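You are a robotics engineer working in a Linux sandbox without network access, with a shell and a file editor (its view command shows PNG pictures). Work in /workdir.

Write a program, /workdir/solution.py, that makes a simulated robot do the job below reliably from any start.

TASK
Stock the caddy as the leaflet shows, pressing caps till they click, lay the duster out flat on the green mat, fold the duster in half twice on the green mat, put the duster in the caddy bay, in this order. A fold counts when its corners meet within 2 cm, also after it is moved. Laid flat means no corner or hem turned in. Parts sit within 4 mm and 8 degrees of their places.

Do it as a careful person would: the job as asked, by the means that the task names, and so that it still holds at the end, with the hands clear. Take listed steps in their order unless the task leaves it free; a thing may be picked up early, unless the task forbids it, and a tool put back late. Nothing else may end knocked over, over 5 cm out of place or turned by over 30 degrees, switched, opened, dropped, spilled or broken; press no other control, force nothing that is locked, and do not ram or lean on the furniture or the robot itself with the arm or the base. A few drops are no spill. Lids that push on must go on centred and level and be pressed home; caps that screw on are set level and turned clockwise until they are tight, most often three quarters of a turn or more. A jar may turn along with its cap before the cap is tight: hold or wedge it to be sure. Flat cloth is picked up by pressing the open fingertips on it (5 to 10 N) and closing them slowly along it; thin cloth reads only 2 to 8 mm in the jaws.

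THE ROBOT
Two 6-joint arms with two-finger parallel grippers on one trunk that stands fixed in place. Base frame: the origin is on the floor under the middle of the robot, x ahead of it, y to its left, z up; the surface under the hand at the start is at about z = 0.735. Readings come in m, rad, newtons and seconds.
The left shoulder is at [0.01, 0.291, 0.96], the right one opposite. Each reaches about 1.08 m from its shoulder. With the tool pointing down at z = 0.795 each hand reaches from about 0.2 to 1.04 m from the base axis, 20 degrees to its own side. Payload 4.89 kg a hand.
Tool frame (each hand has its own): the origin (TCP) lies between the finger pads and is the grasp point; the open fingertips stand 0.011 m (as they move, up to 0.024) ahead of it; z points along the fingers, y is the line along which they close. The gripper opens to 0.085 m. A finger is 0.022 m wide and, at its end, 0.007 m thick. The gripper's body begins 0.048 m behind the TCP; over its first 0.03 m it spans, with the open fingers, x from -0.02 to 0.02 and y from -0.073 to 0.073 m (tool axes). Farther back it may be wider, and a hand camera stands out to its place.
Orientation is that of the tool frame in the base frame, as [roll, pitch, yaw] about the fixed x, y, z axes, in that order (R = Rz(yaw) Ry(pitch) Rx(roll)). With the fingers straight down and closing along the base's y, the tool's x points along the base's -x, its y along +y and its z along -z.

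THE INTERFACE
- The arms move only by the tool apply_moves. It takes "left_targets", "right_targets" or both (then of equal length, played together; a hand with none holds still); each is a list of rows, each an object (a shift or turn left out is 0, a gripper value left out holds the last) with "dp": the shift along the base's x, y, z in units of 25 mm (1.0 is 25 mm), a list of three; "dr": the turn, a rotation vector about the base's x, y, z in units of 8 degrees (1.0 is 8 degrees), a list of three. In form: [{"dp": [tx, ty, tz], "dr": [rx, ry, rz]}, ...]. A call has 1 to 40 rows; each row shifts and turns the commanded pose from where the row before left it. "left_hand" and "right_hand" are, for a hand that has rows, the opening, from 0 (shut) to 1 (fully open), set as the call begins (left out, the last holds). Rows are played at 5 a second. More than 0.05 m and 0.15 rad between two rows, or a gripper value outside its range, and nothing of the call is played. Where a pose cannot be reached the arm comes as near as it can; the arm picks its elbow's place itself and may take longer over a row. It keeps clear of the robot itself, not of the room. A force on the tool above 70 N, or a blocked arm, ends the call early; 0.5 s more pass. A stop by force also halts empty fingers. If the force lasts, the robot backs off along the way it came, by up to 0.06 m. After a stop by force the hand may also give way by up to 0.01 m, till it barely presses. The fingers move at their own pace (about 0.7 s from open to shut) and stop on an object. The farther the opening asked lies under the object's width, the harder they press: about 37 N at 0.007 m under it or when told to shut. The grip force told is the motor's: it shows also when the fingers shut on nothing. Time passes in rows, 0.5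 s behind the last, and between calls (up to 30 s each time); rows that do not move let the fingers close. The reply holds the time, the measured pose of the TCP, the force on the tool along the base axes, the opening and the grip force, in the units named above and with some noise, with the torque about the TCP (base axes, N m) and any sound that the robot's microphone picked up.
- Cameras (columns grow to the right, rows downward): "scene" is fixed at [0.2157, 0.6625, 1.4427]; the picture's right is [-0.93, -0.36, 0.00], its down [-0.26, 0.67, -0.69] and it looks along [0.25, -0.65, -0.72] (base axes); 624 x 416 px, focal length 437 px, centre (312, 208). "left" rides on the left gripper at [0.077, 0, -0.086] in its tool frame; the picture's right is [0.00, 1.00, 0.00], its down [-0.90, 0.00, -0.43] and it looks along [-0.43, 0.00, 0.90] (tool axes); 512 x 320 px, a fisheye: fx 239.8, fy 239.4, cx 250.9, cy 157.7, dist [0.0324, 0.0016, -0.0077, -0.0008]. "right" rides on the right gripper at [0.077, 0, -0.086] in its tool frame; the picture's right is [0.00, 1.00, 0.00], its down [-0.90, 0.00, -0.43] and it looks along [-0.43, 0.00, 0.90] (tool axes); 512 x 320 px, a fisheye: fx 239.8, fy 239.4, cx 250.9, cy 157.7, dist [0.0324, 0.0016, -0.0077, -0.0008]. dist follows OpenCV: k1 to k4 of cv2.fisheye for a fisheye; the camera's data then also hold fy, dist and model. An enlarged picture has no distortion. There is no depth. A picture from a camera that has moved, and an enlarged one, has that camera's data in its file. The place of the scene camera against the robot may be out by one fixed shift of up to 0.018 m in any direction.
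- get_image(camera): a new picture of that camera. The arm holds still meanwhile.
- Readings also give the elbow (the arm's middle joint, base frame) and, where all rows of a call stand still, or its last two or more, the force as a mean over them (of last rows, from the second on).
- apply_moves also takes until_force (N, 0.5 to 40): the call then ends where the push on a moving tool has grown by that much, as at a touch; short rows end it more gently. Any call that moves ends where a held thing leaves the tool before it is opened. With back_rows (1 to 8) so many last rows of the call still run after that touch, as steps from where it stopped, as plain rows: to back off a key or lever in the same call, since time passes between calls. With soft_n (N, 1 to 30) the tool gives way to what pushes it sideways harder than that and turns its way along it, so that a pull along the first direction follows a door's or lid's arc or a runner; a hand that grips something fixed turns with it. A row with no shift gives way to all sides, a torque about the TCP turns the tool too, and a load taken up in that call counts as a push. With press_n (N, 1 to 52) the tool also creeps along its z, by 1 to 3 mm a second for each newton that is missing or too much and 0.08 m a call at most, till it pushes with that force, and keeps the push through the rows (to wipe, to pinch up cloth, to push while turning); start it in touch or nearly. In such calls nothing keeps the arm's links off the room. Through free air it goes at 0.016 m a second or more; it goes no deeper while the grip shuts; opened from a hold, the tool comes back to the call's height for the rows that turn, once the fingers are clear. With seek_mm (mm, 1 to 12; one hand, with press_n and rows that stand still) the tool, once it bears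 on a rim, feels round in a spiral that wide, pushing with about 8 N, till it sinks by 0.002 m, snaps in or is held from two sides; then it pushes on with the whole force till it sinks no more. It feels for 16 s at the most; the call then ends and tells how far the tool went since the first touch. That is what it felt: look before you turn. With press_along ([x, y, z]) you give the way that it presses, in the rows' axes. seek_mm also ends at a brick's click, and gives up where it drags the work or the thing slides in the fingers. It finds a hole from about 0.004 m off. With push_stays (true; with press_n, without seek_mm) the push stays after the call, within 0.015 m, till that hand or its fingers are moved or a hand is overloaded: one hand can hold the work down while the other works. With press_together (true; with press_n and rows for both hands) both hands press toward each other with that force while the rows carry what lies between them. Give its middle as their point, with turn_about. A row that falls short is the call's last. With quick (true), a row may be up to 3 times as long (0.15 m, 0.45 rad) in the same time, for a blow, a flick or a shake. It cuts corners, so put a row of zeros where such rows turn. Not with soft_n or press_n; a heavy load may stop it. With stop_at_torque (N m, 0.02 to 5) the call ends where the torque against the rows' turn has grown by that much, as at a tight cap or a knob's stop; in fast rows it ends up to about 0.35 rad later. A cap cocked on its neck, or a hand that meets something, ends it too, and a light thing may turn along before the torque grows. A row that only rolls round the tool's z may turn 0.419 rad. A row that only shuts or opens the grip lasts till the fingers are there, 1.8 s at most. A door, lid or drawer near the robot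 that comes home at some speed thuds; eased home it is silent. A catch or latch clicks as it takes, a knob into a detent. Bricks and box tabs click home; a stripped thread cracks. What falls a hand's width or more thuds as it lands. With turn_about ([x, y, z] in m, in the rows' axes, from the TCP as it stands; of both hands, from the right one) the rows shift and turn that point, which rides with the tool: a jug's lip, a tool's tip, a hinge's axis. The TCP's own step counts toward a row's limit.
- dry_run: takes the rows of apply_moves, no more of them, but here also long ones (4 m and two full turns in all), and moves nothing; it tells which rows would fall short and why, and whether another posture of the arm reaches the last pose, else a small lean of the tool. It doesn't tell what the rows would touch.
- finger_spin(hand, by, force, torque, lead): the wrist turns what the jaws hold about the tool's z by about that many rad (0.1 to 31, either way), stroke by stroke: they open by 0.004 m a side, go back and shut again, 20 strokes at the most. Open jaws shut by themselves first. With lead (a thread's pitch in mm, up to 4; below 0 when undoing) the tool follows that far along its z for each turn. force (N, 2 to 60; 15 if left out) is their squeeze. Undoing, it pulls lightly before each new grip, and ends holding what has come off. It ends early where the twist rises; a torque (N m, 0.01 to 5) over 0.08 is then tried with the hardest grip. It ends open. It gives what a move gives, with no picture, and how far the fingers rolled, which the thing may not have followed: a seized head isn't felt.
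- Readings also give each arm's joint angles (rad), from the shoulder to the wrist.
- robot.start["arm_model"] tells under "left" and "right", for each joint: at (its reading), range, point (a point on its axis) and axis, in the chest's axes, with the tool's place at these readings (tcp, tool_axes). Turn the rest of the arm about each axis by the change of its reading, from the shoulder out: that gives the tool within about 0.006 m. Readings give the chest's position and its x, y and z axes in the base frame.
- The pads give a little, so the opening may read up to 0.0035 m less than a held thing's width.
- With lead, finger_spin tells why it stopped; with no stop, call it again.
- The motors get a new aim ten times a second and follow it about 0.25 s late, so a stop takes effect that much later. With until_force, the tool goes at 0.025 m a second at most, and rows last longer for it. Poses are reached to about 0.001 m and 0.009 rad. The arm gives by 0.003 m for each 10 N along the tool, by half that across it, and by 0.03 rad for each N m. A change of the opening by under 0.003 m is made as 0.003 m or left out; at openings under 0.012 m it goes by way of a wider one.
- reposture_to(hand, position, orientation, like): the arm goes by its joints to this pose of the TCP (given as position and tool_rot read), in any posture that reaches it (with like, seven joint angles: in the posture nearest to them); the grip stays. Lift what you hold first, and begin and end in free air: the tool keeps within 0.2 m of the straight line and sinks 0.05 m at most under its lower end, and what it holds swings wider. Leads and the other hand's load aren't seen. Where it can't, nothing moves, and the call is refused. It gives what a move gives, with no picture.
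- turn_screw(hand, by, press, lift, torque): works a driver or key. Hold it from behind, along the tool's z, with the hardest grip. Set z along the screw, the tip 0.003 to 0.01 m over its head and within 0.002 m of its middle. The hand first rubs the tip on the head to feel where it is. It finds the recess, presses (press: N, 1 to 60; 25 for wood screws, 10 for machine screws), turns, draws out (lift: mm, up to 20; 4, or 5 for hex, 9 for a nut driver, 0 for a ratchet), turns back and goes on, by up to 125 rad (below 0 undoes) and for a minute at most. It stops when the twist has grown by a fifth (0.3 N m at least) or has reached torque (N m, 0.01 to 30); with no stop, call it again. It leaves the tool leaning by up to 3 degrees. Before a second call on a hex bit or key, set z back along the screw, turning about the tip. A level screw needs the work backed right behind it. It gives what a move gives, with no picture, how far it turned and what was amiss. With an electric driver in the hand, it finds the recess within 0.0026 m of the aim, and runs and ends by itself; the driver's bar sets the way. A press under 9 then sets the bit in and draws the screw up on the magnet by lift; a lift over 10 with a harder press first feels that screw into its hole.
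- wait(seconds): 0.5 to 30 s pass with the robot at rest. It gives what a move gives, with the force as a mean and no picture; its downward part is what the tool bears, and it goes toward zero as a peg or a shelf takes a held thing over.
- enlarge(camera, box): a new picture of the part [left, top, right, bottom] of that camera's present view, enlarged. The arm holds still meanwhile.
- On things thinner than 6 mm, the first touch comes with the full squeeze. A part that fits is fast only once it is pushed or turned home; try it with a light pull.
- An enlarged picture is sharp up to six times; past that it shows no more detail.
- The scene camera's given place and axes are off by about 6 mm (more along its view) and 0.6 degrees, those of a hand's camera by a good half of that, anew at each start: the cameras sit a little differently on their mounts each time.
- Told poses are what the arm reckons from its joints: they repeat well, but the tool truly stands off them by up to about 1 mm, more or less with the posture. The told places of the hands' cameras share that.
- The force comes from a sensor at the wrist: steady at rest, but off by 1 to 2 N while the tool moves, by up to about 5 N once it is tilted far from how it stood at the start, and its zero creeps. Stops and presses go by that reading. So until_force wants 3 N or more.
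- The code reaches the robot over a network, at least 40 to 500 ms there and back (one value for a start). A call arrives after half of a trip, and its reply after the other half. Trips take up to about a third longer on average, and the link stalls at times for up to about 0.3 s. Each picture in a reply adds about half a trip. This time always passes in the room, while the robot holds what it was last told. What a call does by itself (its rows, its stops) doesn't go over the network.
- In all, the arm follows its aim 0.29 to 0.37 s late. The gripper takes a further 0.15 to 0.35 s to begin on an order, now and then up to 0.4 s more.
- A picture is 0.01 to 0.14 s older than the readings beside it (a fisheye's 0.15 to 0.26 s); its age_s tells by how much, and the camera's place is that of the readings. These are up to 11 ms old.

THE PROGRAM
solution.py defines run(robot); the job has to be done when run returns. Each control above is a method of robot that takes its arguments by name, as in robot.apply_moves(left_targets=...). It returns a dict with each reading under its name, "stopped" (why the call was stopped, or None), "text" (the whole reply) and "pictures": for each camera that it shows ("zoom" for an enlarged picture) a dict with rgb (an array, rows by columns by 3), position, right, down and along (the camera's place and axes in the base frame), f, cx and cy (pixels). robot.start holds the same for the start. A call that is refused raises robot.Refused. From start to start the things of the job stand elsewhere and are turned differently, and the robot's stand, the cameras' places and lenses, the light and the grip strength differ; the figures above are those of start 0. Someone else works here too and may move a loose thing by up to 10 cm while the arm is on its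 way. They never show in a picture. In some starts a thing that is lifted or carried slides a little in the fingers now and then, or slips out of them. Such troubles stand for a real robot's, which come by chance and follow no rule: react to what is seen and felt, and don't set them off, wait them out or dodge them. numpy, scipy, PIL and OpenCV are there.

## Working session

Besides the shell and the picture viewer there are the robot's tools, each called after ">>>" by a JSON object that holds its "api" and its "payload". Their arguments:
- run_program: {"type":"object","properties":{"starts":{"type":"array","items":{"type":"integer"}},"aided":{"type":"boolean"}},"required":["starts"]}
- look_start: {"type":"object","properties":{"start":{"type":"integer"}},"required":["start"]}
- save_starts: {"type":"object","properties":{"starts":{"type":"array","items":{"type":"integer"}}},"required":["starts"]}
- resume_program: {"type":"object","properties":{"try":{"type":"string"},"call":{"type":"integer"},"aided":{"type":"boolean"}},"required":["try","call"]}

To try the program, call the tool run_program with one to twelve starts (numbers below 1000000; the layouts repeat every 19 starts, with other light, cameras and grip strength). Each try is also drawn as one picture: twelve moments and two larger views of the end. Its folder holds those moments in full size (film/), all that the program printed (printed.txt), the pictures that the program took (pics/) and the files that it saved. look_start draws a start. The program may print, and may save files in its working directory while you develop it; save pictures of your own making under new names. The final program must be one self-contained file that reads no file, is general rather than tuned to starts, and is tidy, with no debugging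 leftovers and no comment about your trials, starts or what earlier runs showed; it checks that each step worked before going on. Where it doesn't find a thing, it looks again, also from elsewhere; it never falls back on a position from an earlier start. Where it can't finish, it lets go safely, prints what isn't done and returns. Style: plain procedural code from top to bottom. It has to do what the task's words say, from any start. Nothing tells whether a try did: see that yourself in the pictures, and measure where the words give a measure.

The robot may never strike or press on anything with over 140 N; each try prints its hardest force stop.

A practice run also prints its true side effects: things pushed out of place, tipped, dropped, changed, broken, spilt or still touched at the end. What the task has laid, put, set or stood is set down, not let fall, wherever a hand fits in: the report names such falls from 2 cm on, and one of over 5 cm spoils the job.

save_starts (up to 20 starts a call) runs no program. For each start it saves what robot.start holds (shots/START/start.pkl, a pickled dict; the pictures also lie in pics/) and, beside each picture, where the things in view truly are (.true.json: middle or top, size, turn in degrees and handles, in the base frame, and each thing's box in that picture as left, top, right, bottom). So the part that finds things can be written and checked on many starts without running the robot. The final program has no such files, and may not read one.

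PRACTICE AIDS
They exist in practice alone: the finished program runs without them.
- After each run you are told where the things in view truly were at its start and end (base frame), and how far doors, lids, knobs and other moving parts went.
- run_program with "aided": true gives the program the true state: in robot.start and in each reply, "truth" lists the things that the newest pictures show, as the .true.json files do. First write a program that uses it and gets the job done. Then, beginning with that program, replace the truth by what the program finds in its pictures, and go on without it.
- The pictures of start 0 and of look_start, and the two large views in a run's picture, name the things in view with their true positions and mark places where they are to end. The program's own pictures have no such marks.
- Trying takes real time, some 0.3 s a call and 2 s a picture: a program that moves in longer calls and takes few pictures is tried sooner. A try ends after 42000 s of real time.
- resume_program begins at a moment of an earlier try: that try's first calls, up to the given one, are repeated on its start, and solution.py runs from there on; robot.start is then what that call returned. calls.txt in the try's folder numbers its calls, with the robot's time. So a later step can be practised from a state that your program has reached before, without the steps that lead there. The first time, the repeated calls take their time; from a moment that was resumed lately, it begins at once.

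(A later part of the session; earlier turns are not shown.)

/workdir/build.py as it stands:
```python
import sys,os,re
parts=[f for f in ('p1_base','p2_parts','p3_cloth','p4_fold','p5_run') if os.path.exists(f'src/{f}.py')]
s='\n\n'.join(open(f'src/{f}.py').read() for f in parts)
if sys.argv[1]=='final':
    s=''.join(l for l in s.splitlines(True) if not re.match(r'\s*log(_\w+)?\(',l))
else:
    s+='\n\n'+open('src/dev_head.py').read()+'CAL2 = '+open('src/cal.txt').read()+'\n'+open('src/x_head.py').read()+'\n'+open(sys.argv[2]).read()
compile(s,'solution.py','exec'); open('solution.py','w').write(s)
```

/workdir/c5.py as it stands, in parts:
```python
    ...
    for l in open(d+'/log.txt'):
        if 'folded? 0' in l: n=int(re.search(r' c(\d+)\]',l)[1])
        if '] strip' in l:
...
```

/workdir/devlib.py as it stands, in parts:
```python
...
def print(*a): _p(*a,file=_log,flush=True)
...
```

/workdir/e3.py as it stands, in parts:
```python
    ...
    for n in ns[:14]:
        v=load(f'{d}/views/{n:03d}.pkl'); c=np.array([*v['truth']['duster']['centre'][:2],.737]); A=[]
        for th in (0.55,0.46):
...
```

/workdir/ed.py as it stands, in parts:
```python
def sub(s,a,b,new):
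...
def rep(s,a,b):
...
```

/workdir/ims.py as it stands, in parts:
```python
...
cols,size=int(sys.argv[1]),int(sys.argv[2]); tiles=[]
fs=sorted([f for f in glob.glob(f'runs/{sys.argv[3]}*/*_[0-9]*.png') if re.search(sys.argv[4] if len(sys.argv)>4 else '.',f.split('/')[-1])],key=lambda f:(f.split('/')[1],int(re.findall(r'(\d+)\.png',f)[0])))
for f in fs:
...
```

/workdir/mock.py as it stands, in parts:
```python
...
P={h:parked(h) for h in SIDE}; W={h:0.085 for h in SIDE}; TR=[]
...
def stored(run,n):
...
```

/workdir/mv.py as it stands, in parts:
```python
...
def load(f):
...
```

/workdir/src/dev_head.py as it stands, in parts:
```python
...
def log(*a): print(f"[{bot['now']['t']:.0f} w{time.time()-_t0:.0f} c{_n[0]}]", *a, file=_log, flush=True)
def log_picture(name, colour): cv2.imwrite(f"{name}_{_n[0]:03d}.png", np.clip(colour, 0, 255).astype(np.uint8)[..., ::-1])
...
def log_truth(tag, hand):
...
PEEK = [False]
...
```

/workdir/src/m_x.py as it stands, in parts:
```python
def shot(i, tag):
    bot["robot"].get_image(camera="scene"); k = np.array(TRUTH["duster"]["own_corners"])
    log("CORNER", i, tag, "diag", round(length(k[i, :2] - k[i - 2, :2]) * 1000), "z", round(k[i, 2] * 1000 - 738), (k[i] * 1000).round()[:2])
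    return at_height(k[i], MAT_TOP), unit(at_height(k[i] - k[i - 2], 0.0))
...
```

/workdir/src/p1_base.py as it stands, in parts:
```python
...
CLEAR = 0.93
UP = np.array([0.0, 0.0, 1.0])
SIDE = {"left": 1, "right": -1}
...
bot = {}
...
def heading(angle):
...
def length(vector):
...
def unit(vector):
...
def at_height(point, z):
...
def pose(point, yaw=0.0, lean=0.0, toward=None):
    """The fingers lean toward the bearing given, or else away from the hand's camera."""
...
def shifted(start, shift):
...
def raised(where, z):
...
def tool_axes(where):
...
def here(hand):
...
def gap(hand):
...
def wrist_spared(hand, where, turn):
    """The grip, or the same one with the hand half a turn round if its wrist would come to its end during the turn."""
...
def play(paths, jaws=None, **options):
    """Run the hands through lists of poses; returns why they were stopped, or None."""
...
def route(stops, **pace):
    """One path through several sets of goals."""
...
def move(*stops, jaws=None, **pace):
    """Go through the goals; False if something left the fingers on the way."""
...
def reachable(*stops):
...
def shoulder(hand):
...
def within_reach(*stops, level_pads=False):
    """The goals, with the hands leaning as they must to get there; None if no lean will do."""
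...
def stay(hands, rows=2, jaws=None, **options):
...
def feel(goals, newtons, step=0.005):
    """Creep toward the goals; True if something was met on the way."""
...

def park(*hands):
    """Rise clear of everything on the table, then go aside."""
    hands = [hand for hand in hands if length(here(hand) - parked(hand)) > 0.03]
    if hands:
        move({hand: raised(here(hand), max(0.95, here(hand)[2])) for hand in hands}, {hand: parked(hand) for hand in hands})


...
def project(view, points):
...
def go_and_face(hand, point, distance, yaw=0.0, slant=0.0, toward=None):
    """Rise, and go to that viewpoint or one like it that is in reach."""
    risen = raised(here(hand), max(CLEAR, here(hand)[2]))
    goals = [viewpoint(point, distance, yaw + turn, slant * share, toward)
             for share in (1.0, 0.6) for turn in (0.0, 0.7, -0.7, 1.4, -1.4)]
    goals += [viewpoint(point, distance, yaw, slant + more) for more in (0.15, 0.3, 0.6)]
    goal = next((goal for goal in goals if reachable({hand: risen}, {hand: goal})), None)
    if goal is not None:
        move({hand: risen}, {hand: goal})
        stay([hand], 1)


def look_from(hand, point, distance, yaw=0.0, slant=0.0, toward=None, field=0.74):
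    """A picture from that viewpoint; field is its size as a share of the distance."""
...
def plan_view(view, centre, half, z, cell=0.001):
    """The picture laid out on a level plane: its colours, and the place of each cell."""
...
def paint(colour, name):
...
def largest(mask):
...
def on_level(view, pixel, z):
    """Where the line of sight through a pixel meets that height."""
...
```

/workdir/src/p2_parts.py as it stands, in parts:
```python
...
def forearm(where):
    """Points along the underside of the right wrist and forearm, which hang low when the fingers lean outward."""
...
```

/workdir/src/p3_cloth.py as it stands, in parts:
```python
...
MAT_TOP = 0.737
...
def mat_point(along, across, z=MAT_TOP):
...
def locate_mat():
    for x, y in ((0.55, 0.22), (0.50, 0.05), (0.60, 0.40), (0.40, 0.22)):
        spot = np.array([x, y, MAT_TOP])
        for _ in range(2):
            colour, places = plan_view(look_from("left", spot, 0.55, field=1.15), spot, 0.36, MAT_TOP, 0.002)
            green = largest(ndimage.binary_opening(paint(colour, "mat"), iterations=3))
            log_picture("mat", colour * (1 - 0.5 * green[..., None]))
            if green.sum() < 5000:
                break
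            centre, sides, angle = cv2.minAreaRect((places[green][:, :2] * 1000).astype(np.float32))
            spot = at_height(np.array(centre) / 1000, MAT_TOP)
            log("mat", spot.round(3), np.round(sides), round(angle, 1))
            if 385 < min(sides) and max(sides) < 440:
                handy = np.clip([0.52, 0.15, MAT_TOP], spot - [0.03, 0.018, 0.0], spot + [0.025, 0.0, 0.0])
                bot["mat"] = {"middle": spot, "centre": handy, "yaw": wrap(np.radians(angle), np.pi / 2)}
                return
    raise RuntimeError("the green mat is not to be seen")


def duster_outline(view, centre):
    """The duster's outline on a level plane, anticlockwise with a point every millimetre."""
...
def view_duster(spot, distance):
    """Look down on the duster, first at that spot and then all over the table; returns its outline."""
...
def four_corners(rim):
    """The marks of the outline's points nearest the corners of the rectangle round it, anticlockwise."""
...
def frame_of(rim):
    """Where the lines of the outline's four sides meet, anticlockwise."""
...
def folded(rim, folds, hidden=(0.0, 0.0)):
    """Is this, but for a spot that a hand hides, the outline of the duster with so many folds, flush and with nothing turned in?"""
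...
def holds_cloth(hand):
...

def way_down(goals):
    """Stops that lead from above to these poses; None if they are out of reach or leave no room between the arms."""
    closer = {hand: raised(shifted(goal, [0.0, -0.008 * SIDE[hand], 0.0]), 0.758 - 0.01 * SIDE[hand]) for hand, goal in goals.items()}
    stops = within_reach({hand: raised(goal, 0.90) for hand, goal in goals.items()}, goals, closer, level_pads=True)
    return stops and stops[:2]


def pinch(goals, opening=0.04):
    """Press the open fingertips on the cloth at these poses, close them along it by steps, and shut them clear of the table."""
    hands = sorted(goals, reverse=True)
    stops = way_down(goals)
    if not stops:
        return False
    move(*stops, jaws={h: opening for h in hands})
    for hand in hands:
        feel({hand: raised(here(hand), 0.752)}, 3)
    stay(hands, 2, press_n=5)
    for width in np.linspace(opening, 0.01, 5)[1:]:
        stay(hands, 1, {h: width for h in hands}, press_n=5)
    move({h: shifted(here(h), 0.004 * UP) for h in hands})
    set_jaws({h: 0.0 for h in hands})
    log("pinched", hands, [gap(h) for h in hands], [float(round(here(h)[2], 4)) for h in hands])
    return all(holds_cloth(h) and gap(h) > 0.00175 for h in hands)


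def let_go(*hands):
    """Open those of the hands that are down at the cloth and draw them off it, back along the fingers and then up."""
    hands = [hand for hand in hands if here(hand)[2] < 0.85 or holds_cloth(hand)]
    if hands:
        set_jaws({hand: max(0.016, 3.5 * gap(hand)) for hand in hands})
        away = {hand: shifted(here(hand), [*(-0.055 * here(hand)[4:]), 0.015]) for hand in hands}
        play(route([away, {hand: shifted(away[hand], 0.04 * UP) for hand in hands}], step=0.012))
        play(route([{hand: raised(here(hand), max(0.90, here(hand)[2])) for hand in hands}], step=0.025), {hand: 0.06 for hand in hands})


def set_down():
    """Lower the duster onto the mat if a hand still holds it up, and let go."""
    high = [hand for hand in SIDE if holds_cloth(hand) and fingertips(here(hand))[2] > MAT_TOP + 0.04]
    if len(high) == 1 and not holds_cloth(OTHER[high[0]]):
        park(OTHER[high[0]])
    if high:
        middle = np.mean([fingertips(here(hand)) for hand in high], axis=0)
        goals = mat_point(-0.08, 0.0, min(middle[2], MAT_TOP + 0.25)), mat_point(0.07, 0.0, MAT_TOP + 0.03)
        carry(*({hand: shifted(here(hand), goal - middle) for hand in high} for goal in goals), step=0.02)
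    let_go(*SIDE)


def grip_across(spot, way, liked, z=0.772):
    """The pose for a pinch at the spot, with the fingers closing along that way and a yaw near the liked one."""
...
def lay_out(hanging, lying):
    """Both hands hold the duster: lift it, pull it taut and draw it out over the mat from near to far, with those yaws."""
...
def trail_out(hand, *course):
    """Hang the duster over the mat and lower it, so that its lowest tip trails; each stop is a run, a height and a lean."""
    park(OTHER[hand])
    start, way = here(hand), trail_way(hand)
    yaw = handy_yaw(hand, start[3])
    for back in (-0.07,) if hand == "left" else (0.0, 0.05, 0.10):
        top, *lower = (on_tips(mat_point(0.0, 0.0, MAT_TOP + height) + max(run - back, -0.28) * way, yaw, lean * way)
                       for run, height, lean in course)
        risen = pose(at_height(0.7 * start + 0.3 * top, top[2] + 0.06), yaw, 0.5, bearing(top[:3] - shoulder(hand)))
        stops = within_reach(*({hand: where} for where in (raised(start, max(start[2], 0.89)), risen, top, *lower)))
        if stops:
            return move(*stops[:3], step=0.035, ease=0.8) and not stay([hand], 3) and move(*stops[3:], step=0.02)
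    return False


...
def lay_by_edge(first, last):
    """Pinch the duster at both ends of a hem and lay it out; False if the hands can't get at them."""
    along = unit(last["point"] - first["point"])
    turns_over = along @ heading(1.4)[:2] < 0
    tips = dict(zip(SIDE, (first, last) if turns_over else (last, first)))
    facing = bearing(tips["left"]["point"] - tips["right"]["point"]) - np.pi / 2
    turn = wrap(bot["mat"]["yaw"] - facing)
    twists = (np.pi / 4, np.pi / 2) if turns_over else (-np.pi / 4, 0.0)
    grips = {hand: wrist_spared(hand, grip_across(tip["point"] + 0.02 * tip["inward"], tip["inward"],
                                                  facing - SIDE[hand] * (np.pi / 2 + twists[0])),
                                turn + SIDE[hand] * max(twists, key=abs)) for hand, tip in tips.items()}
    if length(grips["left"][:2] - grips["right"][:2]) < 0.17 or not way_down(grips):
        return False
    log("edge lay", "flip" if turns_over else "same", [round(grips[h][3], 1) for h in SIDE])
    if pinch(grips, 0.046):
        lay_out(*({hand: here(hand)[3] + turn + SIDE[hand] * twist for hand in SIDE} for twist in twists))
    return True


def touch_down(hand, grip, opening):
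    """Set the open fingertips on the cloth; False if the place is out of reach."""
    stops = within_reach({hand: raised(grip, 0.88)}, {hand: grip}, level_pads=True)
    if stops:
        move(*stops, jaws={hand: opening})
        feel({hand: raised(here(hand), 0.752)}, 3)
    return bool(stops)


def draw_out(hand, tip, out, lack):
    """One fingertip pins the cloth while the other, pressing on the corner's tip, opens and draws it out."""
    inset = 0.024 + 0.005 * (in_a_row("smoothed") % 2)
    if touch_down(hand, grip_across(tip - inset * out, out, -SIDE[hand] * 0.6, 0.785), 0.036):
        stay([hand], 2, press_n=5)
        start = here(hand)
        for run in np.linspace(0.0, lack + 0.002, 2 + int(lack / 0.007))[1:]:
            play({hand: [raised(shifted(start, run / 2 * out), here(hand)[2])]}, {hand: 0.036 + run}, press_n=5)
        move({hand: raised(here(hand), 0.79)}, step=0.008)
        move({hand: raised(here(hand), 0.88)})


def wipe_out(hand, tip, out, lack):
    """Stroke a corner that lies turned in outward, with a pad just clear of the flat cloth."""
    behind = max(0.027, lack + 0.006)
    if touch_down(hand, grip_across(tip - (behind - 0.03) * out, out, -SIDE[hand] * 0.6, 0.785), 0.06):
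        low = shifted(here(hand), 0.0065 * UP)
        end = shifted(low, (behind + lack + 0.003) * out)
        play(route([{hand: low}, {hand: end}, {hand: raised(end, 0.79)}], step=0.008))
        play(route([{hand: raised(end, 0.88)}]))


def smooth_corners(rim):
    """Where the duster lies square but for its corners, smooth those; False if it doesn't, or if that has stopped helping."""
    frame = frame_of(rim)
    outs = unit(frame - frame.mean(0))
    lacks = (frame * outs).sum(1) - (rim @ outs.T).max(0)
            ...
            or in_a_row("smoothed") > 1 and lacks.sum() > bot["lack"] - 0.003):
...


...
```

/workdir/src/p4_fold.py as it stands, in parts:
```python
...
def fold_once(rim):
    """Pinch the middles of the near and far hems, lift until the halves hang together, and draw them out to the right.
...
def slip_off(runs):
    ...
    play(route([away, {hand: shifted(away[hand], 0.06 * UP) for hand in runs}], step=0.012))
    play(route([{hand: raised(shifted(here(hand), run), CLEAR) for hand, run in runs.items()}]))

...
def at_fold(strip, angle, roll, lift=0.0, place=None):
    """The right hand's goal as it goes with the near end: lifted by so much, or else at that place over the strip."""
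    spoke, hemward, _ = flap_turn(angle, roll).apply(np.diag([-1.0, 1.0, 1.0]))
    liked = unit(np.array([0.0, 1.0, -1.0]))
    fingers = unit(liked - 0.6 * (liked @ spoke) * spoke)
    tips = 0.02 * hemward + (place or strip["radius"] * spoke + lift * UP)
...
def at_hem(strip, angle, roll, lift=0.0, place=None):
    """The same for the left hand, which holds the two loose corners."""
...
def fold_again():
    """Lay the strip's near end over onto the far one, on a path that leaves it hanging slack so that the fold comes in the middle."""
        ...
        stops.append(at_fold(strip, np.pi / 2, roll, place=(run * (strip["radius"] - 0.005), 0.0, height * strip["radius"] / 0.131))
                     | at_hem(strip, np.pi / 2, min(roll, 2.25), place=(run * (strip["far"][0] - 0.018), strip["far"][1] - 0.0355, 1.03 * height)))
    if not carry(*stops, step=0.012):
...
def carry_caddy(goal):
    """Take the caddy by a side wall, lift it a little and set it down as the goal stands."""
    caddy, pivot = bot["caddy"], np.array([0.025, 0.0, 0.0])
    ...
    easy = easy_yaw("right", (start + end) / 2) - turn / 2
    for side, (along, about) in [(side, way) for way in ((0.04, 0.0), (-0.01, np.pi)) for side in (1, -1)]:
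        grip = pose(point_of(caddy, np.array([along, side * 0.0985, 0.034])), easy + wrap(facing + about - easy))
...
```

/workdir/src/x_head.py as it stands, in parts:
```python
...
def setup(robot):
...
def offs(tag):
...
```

View /workdir/v/b.png

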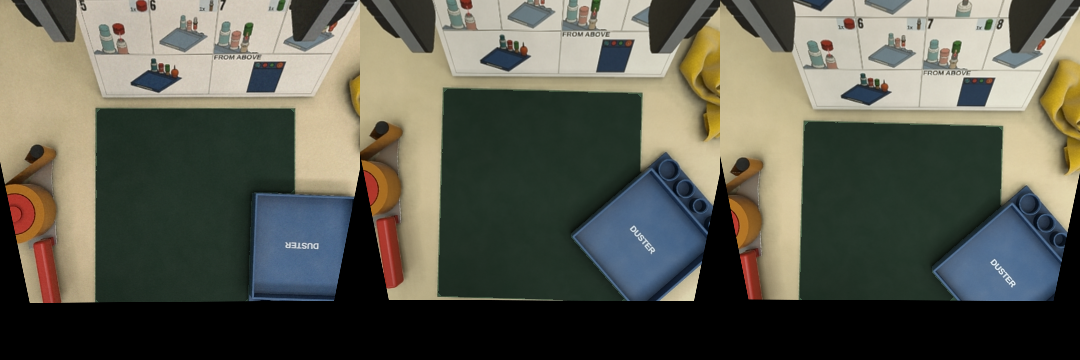

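```bash
cd /workdir && python3 - <<'E'
from ed import *
s=open('src/p1_base.py').read()
s=rep(s,'''def park(*hands):''','''def risen(hand, z):
    """The hand's pose at least that high, and drawn in as far as the arm's length calls for."""
    where = raised(here(hand), max(z, here(hand)[2]))
    reach = where[:3] - 0.242 * tool_axes(where)[:, 2] - shoulder(hand)
    return shifted(where, -max(0.0, length(reach) - 0.87) * unit(at_height(reach, 0.0)))


def park(*hands):''')
s=rep(s,'move({hand: raised(here(hand), max(0.95, here(hand)[2])) for hand in hands}, {','move({hand: risen(hand, 0.95) for hand in hands}, {')
s=rep(s,'''    risen = raised(here(hand), max(CLEAR, here(hand)[2]))
''','''    above = {hand: risen(hand, CLEAR)}
''')
s=rep(s,'reachable({hand: risen}, {hand: goal})','reachable(above, {hand: goal})')
s=rep(s,'move({hand: risen}, {hand: goal})','move(above, {hand: goal})')
open('src/p1_base.py','w').write(s)

s=open('src/p3_cloth.py').read()
s=rep(s,'if 385 < min(sides) and max(sides) < 440:','if 385 < min(sides) and 408 < max(sides) < 440:')
s=rep(s,'{hand: raised(here(hand), max(0.90, here(hand)[2])) for hand in hands}','{hand: risen(hand, 0.90) for hand in hands}')
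s=rep(s,'''        risen = pose(at_height(0.7''','''        lifted = pose(at_height(0.7''')
s=rep(s,'max(start[2], 0.89)), risen, top','max(start[2], 0.89)), lifted, top')
s=rep(s,'''        goals = mat_point(-0.08, 0.0, min(middle[2], MAT_TOP + 0.25)), mat_point''','''        goals = middle + 0.04 * UP, mat_point(-0.08, 0.0, min(middle[2] + 0.04, MAT_TOP + 0.25)), mat_point''')
s=sub(s,'    grips = {hand: wrist_spared(hand, grip_across(tip["point"]','def touch_down','''    grips = {hand: wrist_spared(hand, grip_across(tip["point"] + 0.02 * tip["inward"], tip["inward"],
                                                  facing - SIDE[hand] * (np.pi / 2 + twists[0])),
                                turn + SIDE[hand] * max(twists, key=abs)) for hand, tip in tips.items()}
    if length(grips["left"][:2] - grips["right"][:2]) < 0.17 or not way_down(grips):
        return False
    log("edge lay", "flip" if turns_over else "same", [round(grips[h][3], 1) for h in SIDE])
    pinch(grips, 0.046)
    for hand in SIDE:
        if not holds_fold(hand):
            let_go(hand)
            pinch({hand: shifted(grips[hand], at_height(0.009 * tips[hand]["inward"], 0.0))}, 0.046)
    if all(map(holds_fold, SIDE)):
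        lay_out(*({hand: here(hand)[3] + turn + SIDE[hand] * twist for hand in SIDE} for twist in twists))
    return True


''')
s=rep(s,'''def way_down(goals):''','''def holds_fold(hand):
    return 0.00175 < gap(hand) < 0.02


def way_down(goals):''')
s=rep(s,'return all(holds_cloth(h) and gap(h) > 0.00175 for h in hands)','return all(map(holds_fold, hands))')
s=sub(s,'def touch_down','def draw_out','''def touch_down(grips, opening):
    """Set the fingertips on the cloth; False if a place is out of reach."""
    stops = within_reach({hand: raised(grip, 0.88) for hand, grip in grips.items()}, grips, level_pads=True)
    if stops:
        move(*stops, jaws={hand: opening for hand in grips})
        for hand in grips:
            feel({hand: raised(here(hand), 0.752)}, 3)
    return bool(stops)


def lift_off(*hands):
    move({hand: raised(here(hand), 0.79) for hand in hands}, step=0.008)
    move({hand: raised(here(hand), 0.88) for hand in hands})


''')
s=rep(s,'if touch_down(hand, grip_across(tip - inset * out, out, -SIDE[hand] * 0.6, 0.785), 0.036):','if touch_down({hand: grip_across(tip - inset * out, out, -SIDE[hand] * 0.6, 0.785)}, 0.036):')
s=rep(s,'''        move({hand: raised(here(hand), 0.79)}, step=0.008)
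        move({hand: raised(here(hand), 0.88)})
''','''        lift_off(hand)
''')
s=rep(s,'if touch_down(hand, grip_across(tip - (behind - 0.03) * out, out, -SIDE[hand] * 0.6, 0.785), 0.06):','if touch_down({hand: grip_across(tip - (behind - 0.03) * out, out, -SIDE[hand] * 0.6, 0.785)}, 0.06):')
s=rep(s,'''def smooth_corners(rim):''','''def iron(rim):
    """Press on both ends of each diagonal in turn and draw them apart, which takes the curl and the waves out of the corners."""
    tips = np.array([at_height(rim[mark], MAT_TOP) for mark in four_corners(rim)])
    for ends in (tips[::2], tips[1::2]):
        ends = dict(zip(SIDE, ends[np.argsort(-ends[:, 1])]))
        way = unit(ends["left"] - ends["right"])
        if touch_down({hand: grip_across(ends[hand] - 0.014 * side * way, way, -side * 0.6, 0.785) for hand, side in SIDE.items()}, 0.0035):
            stay(list(SIDE), 1, press_n=4)
            log_truth("iron", "left")
            play(route([{hand: shifted(here(hand), 0.008 * side * way) for hand, side in SIDE.items()}], step=0.003), press_n=4)
            log_truth("iron", "left")
            lift_off(*SIDE)


def smooth_corners(rim):''')
open('src/p3_cloth.py','w').write(s)

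s=open('src/p4_fold.py').read()
s=rep(s,'''    liked = unit(np.array([0.0, 1.0, -1.0]))
    fingers = unit(liked - 0.6 *''','''    liked = unit(np.array([0.0, 1.25 - angle / np.pi, -1.0]))
    fingers = unit(liked - 0.55 *''')
s=rep(s,'play(route([{hand: raised(shifted(here(hand), run), CLEAR) for hand, run in runs.items()}]))','play(route([{hand: shifted(risen(hand, CLEAR), run) for hand, run in runs.items()}]))')
s=rep(s,'min(roll, 2.25), place=(run * (strip["far"][0] - 0.018), strip["far"][1] - 0.0355,','min(roll, 2.2), place=(run * (strip["far"][0] - 0.0205), strip["far"][1] - 0.033,')
s=rep(s,'''    for side, (along, about) in [(side, way) for way in ((0.04, 0.0), (-0.01, np.pi)) for side in (1, -1)]:''','''    leading = np.copysign(1.0, heading(facing + turn / 2 + np.pi / 2) @ (end - start))
    for side, (along, about) in [(side, way) for way in ((0.04, 0.0), (-0.01, np.pi)) for side in (leading, -leading)]:''')
s=rep(s,'"""Take the caddy by a side wall, lift','"""Take the caddy by a side wall, if it can be the one that goes ahead, lift')
open('src/p4_fold.py','w').write(s)
E
grep -n "touch_down\|risen" src/p2_parts.py; cat > src/m_fold.py <<'E'
def side(rim):
    park("right"); mid = rim.mean(0)
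    log_picture("diag", np.rot90(look_from("left", at_height(mid, 0.745), 0.33, -2.2, 0.62, field=0.7)["rgb"], 2))
def pat(rim):
    frame = frame_of(rim); corner = frame[np.argmax(frame @ heading(bot["mat"]["yaw"] + 0.8)[:2])]; out = unit(corner - frame.mean(0))
    for inset in (0.032, 0.015):
        if touch_down({"left": grip_across(corner - inset * out, out, -0.6, 0.80)}, 0.0035):
            stay(["left"], 1, press_n=4); offs("pressed"); lift_off("left"); offs("patted")
def run(robot):
    try:
        robot = setup(robot); PEEK[0] = True
        rim = view_duster(mat_point(0.0, 0.0), 0.55); folded(rim, 0); iron(rim)
        rim = view_duster(mat_point(0.0, 0.0), 0.55); folded(rim, 0)
        if fold_once(rim):
            log("READY"); fold_again()
        set_down()
        rim = view_duster(mat_point(0.04, -0.03, MAT_TOP + 0.008), 0.55); offs("packet"); folded(rim, 2); side(rim); log("READY")
        pat(rim); side(rim)
    except Exception:
        log("FAILED", traceback.format_exc()[-600:])
E
python3 build.py dev src/m_fold.py; cat > t2.py <<'E'
exec(open('/workdir/mock.py').read())
for c in ([.478,.201],[.509,.32],[.623,.171]):
    strip=dict(place=np.array([c[0],c[1]-.105,.739]),axes=np.eye(3),radius=.127,near=np.array([-.148,.146,0]),far=np.array([.15,.148,0]))
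    S=[(np.pi/4,np.pi/2,.018,None),(.95,np.pi/2,.014,None),(1.25,np.pi/2,.011,None)]+[(np.pi/2,r,0,(u*.122,0.,h*.97)) for r,u,h in ((1.67, 0.035, 0.139), (2.02, 0.375, 0.109), (2.4, 0.70, 0.064), (2.8, 0.93, 0.029), (3.0, 1.0, 0.0165))]
    out=[]
    for a,r,l,p in S:
        w=at_fold(strip,a,r,l,p)['right']; L=at_hem(strip,a,min(r,2.2),0.008,p and (p[0]/.122*.132,.1125,p[2]*1.06))['left']
        out.append('%d/%d'%(forearm(w)[:,2].min()*1000,1000*length((w[:3]-.2*tool_axes(w)[:,2])-(L[:3]-.2*tool_axes(L)[:,2]))))
    print(c,*out)
v=stored('081_start82',580); rim=duster_outline(v,np.array([.51,.32,.737])); iron(rim); print(len(TR),P)
w=np.array([.688,.15,.93,0,-.42,.42]); P['right']=raised(w,.9); print(risen('right',.93))
E
python3 t2.py; grep -h "^right_position\|right_tool_rot" runs/081_start90/pics/*.json 2>/dev/null | head -1; python3 - <<'E'
import pickle,numpy as np
from scipy.spatial.transform import Rotation as R
for n in (477,541,605):
    d=pickle.load(open(f'/workdir/runs/081_start90/views/{n}.pkl','rb'))['now']; p=np.array(d['right_position']); z=R.from_euler('xyz',d['right_tool_rot']).as_matrix()[:,2]
    print(p,z.round(2),np.linalg.norm(p-.242*z-[.06,-.42,.96]).round(3),d['right_joint angles'])
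E
```

```text
[0.478, 0.201] 901/301 905/291 902/266 897/224 876/241 867/245 872/218 876/204
[0.509, 0.32] 894/301 897/291 892/266 886/224 870/241 862/245 867/218 869/204
[0.623, 0.171] 914/301 919/291 916/266 909/224 883/241 873/245 879/218 882/204
14 {'left': array([ 0.64082942,  0.47445392,  0.88      , -0.73261621,  0.        ,
        0.        ]), 'right': array([ 0.37910136,  0.18352861,  0.88      , -0.73261621,  0.        ,
        0.        ])}
[ 0.67801013  0.14345437  0.93        0.         -0.42        0.42      ]
[0.7221 0.1932 0.8289] [-0.4   0.39 -0.83] 0.922 [0.454, 1.435, 0.0, 0.049, 1.262, 1.018, 0.284]
[0.7322 0.1677 0.8511] [-0.4   0.38 -0.83] 0.92 [0.424, 1.415, 0.0, 0.024, 1.192, 1.026, -1.74]
[0.7322 0.1611 0.8751] [-0.4   0.39 -0.83] 0.918 [0.417, 1.365, 0.0, 0.07, 1.185, 1.028, -1.749]
```

>>> {"api": "resume_program", "payload": {"try": "066_start40", "call": 555, "aided": true}}

```text
start 40: the program ran to its end; ended at 1026 s after 110 calls; force stops 0; side effects: none; picture: runs/084_start40/film.png
truly, at the start (base frame, m): cleaning caddy middle [0.475, -0.072, 0.749], turned 140.0 degrees; cleaner bottle middle [0.577, -0.262, 0.779], turned 0.0 degrees; swab tube middle [0.833, -0.131, 0.77], turned 77.0 degrees; dusting brush middle [0.528, -0.29, 0.775], turned 178.0 degrees; air blower middle [0.412, -0.404, 0.787], turned 27.0 degrees; bottle cap middle [0.669, -0.326, 0.747], turned -144.0 degrees; tube cap middle [0.627, -0.388, 0.745], turned 21.0 degrees; brush cap middle [0.844, -0.256, 0.749], turned -104.0 degrees; duster middle [0.736, -0.087, 0.755], its own corners [[0.677, -0.132, 0.736], [0.651, -0.062, 0.756], [0.822, -0.056, 0.736], [0.803, -0.14, 0.743]], 23% lying open; green mat top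 [0.515, 0.222, 0.737], turned -85.0 degrees; caddy bay top [0.49, -0.053, 0.742], turned 140.0 degrees; short antenna middle [0.704, -0.443, 0.784], turned 95.0 degrees; radio housing middle [0.641, -0.519, 0.795], turned -85.0 degrees; leaflet middle [0.847, 0.241, 0.868], turned -86.0 degrees; antenna holder middle [0.704, -0.443, 0.747], turned -85.0 degrees; channel knob middle [0.537, -0.479, 0.745], turned 95.0 degrees
truly, at the end (base frame, m): cleaning caddy middle [0.48, -0.225, 0.748], turned 116.0 degrees; cleaner bottle middle [0.421, -0.334, 0.785], turned 58.0 degrees; swab tube middle [0.401, -0.291, 0.776], turned -124.0 degrees; dusting brush middle [0.381, -0.252, 0.781], turned 113.0 degrees; air blower middle [0.359, -0.207, 0.793], turned -19.0 degrees; bottle cap middle [0.421, -0.334, 0.826], turned -125.0 degrees; tube cap middle [0.401, -0.291, 0.807], turned -64.0 degrees; brush cap middle [0.381, -0.252, 0.807], turned 130.0 degrees; duster middle [0.599, 0.174, 0.743], its own corners [[0.67, 0.245, 0.744], [0.653, 0.253, 0.747], [0.664, 0.246, 0.738], [0.661, 0.246, 0.74]], 26% lying open; green mat top [0.515, 0.222, 0.737], turned -85.0 degrees; caddy bay top [0.502, -0.214, 0.741], turned 116.0 degrees; leaflet middle [0.847, 0.241, 0.868], turned -86.0 degrees; radio housing middle [0.641, -0.519, 0.795], turned -85.0 degrees; channel knob middle [0.537, -0.479, 0.745], turned 95.0 degrees; volume knob middle [0.515, -0.561, 0.743], turned 95.0 degrees; short antenna middle [0.704, -0.443, 0.784], turned 95.0 degrees
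truly, parts that move: spares carton right bottom flap turns from 90 (shut) to 0 (open) degrees: -0 at the start, -0 to -0 on the way, -0 at the end; spares carton right wall turns from 90 (shut) to 0 (open) degrees: 2 at the start, 2 to 2 on the way, 2 at the end; spares carton back bottom flap turns from 90 (shut) to 0 (open) degrees: 0 at the start, 0 to 0 on the way, 0 at the end; spares carton right top flap turns from 90 (shut) to 0 (open) degrees: -0 at the start, -0 to -0 on the way, -0 at the end
```

```bash
cd /workdir; d=$(ls -d runs/084*); sed -E 's/^\[[0-9]+ w/[/; s/, /,/g' $d/log.txt | cut -c1-150; python3 ims.py 5 300 084 'plan|diag'
```

```text
[7 c7]  T view 0.99 0.75 [[359,332,744],[387,47,738],[678,75,738],[646,354,750]]
[7 c7] folded? 0 share 0.99 [-6. -2.  1.  1.] [5. 7. 6. 3.] -2 6
[49 c13]  T iron 0.99 0.75 [[-13,11,-25],[18,-274,-25],[309,-246,-25],[277,33,-13]]
[62 c15]  T iron 0.99 0.75 [[-10,9,-25],[24,-279,-24],[319,-254,-25],[281,28,-13]]
[104 c23]  T iron 0.99 0.746 [[-285,-12,-23],[-252,-300,-25],[42,-275,-25],[3,5,-26]]
[114 c25]  T iron 1.0 0.744 [[-291,-17,-23],[-262,-310,-25],[35,-280,-25],[1,5,-25]]
[143 c33]  T view 1.0 0.746 [[354,334,740],[385,42,740],[680,71,738],[646,356,746]]
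[143 c33] folded? 0 share 1.0 [-4. -1.  0.  1.] [1. 2. 2. 3.] -4 2
[243 c44] pinched ['right','left'] [0.0023,0.0023] [0.7654,0.7647]
[335 c50] READY
[366 c55]  T view 0.51 0.757 [[365,216,740],[369,218,738],[664,246,741],[658,243,749]]
[366 c55] folded? 1 share 0.49 [-4.  2. -2.  3.] [5. 1. 5.] -3 4
[366 c55] strip [-153.  145.    0.] [146. 148.   0.] [-128.    2.   23.]
[391 c58]  T stood 0.41 0.853 [[-75,91,-95],[-82,77,-108],[212,108,-109],[206,105,-101]]
[474 c66] straddled 0.0023 0.0023
[476 c67]  T straddled 0.41 0.853 [[-19,17,-27],[-15,14,-39],[277,44,-43],[270,41,-34]]
[541 c70]  T placed 0.26 0.773 [[-6,36,-1],[-15,41,-8],[5,38,-34],[1,36,-27]]
[588 c85]  T view 0.26 0.765 [[670,245,744],[653,253,748],[664,246,738],[661,246,740]]
[589 c86]  OFF packet 19 [[8,-3,6],[-9,6,10],[2,-2,0],[-1,-1,2]] 0.765
[589 c86] folded? 2 share 0.24 [-15.  -2.   7.   8.] [ 2.  4.  0. 11.] -4 8
[597 c90] READY
[617 c95]  OFF pressed 18 [[8,-3,5],[-8,6,6],[2,-2,0],[-1,-1,1]] 0.765
[625 c98]  OFF patted 19 [[8,-3,6],[-9,6,10],[2,-2,0],[-1,-1,2]] 0.765
[638 c103]  OFF pressed 18 [[8,-3,3],[-8,6,3],[2,-2,0],[-1,-1,1]] 0.765
[645 c106]  OFF patted 19 [[8,-3,6],[-9,6,9],[2,-2,0],[-1,-1,2]] 0.765
```

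View /workdir/v/b.png

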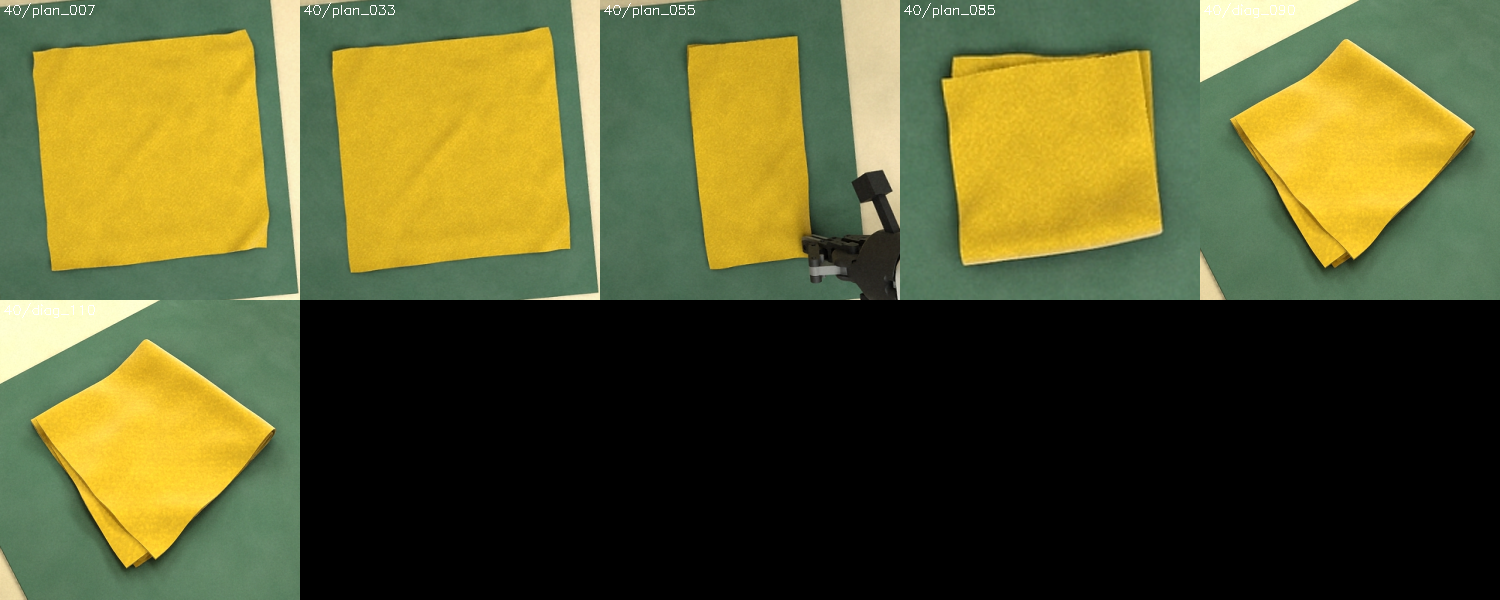

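```bash
cd /workdir
cat > c6.py <<'E'
# dark lines on packets
exec(open('/workdir/mock.py').read())
import glob,re
T=[]
for d in sorted(sum([glob.glob('/workdir/runs/'+a+'*') for a in sys.argv[2:]],[])):
    ns=[int(re.findall(r'(\d+)\.png',f)[0]) for f in sorted(glob.glob(d+'/diag_*.png'))][:1] if sys.argv[1]=='d' else [int(re.search(r' c(\d+)\]',l)[1]) for l in open(d+'/log.txt') if 'folded? 2' in l][:1]
    for n in ns:
        while not os.path.exists(f'{d}/views/{n:03d}.pkl'): n-=1
        v=stored(os.path.basename(d),n); t=v['truth']['duster']; k=np.array(t['own_corners']); c=np.array(t['centre'])
        col,pl=plan_view(v,c,0.11,0.745,0.0008); mask=ndimage.binary_fill_holes(largest(paint(col,'yellow')))
        g=cv2.GaussianBlur(col[...,1],(0,0),1.0); bh=cv2.morphologyEx(g,cv2.MORPH_BLACKHAT,cv2.getStructuringElement(cv2.MORPH_ELLIPSE,(11,11)))/np.median(g[mask])
        im=cv2.cvtColor(np.clip(bh*1200*mask+40*mask,0,255).astype(np.uint8),cv2.COLOR_GRAY2BGR)[:275,:275].copy()
        for p in k:
            p=on_level(v,project(v,p),0.745); cv2.circle(im,(int((c[1]+.11-p[1])/.0008),int((c[0]+.11-p[0])/.0008)),2,(0,0,255),-1)
        cv2.putText(im,'%s %d/%d'%(d[14:].replace('start',''),1000*length(k[:,None,:2]-k[:,:2]).max(),1000*length(k[:,None]-k).max()),(3,270),0,0.45,(255,255,255),1); T.append(im)
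while len(T)%6: T.append(T[0]*0)
cv2.imwrite('/workdir/v/b.png',np.vstack([np.hstack(T[i:i+6]) for i in range(0,len(T),6)]))
E
ls runs/07*/diag* | head; python3 c6.py d 07 080 081 084
```

```text
runs/075_start40/diag_051.png
runs/076_start40/diag_060.png
runs/077_start40/diag_060.png
runs/078_start40/diag_059.png
runs/079_start40/diag_054.png
```

View /workdir/v/b.png

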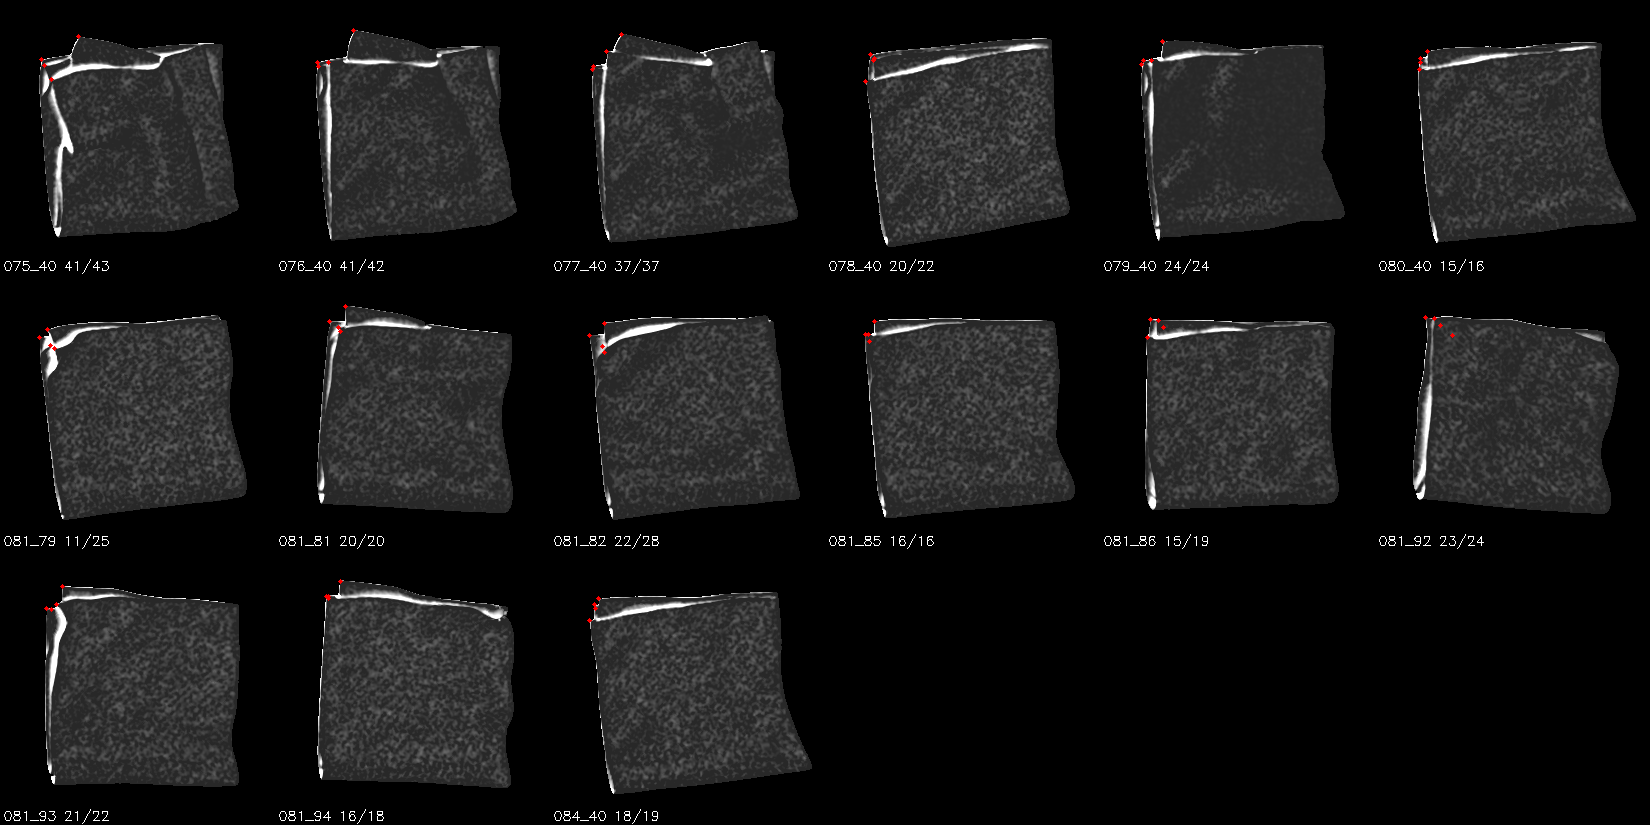

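```bash
cd /workdir && ls src && cat src/p5_run.py && cat src/m_job.py && wc src/*.py
```

```text
cal.txt
dev_head.py
m_data.py
m_drag.py
m_fold.py
m_full.py
m_job.py
m_lift.py
m_loop.py
m_move.py
m_none.py
m_pics.py
m_scoop.py
m_scoop049.py
m_spread.py
m_stock.py
m_tent.py
m_two.py
m_x.py
old_air.py
p1_base.py
p2_parts.py
p3_cloth.py
p4_fold.py
p5_run.py
x_head.py
# ---------------------------------------------------------------- the job

def give_up():
    """Set down whatever the hands hold and take them away."""
    try:
        if holds_part():
            over = pose(mat_point(-0.05, -0.02, CLEAR))
            move({"right": raised(here("right"), CLEAR)}, {"right": over})
            feel({"right": raised(over, TABLE + 0.02)}, 4)
            release(gap("right"))
        elif len(bot["stocked"]) == len(PARTS):
            set_down()
        park("left", "right")
    except (RuntimeError, bot["robot"].Refused) as trouble:
        print("the hands are not clear:", trouble)


def do_job(to_do):
    park("left", "right")
    calibrate("left")
    locate_mat()
    park("left")
    calibrate("right")
    stock_caddy()
    to_do[:1], home = [], bot["caddy"]
    to_do.append("put the caddy back")
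    clear_mat()
    pack_duster()
    to_do.pop(0)
    put_caddy_back(home)
    to_do.pop(0)
    park("left", "right")


def run(robot):
    bot.update(robot=robot, now=robot.start, lens=robot.start["pictures"], survey=[], lays=[], stocked=[], clicks=0,
               mount={hand: np.zeros(6) for hand in SIDE}, balance={hand: np.ones(3, np.float32) for hand in SIDE})
    to_do = ["stock the caddy", "lay the duster flat, fold it twice and put it in the bay"]
    try:
        do_job(to_do)
    except (RuntimeError, robot.Refused) as trouble:
        print("not done:", "; ".join(to_do), "-", trouble)
        give_up()
def run(robot):
    robot = dev_begin(robot); bot["minutes"] = 100; PEEK[0] = True; home = None
    try:
        park("left", "right"); calibrate("left"); locate_mat(); park("left"); calibrate("right")
        stock_caddy(); home = bot["caddy"]; clear_mat()
        pack_duster(); log("DONE"); spread_log()
    except KeyError as e:
        log("ENOUGH", repr(e))
    except Exception:
        log("FAILED", traceback.format_exc()[-600:])
    if home: park("left"); put_caddy_back(home); log("HOME", (bot["caddy"]["place"] - home["place"]).round(3)); spread_log(); park("left", "right")
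    88    550   5217 src/dev_head.py
    30    217   1747 src/m_data.py
    30    186   1687 src/m_drag.py
    20    102   1071 src/m_fold.py
     9     26    300 src/m_full.py
    11     50    587 src/m_job.py
    34    267   2493 src/m_lift.py
    12     48    581 src/m_loop.py
    39    317   2636 src/m_move.py
     1      0      1 src/m_none.py
    30    189   1566 src/m_pics.py
    51    453   3813 src/m_scoop.py
    51    453   3813 src/m_scoop049.py
    10     39    493 src/m_spread.py
     8     14    227 src/m_stock.py
    48    460   3908 src/m_tent.py
    18     78    939 src/m_two.py
    23    151   1283 src/m_x.py
   323   1709  14549 src/old_air.py
   370   1844  14295 src/p1_base.py
   686   4168  34625 src/p2_parts.py
   472   2989  23573 src/p3_cloth.py
   273   1717  14082 src/p4_fold.py
    43    133   1469 src/p5_run.py
    28    266   2366 src/x_head.py
  2708  16426 137321 total
```

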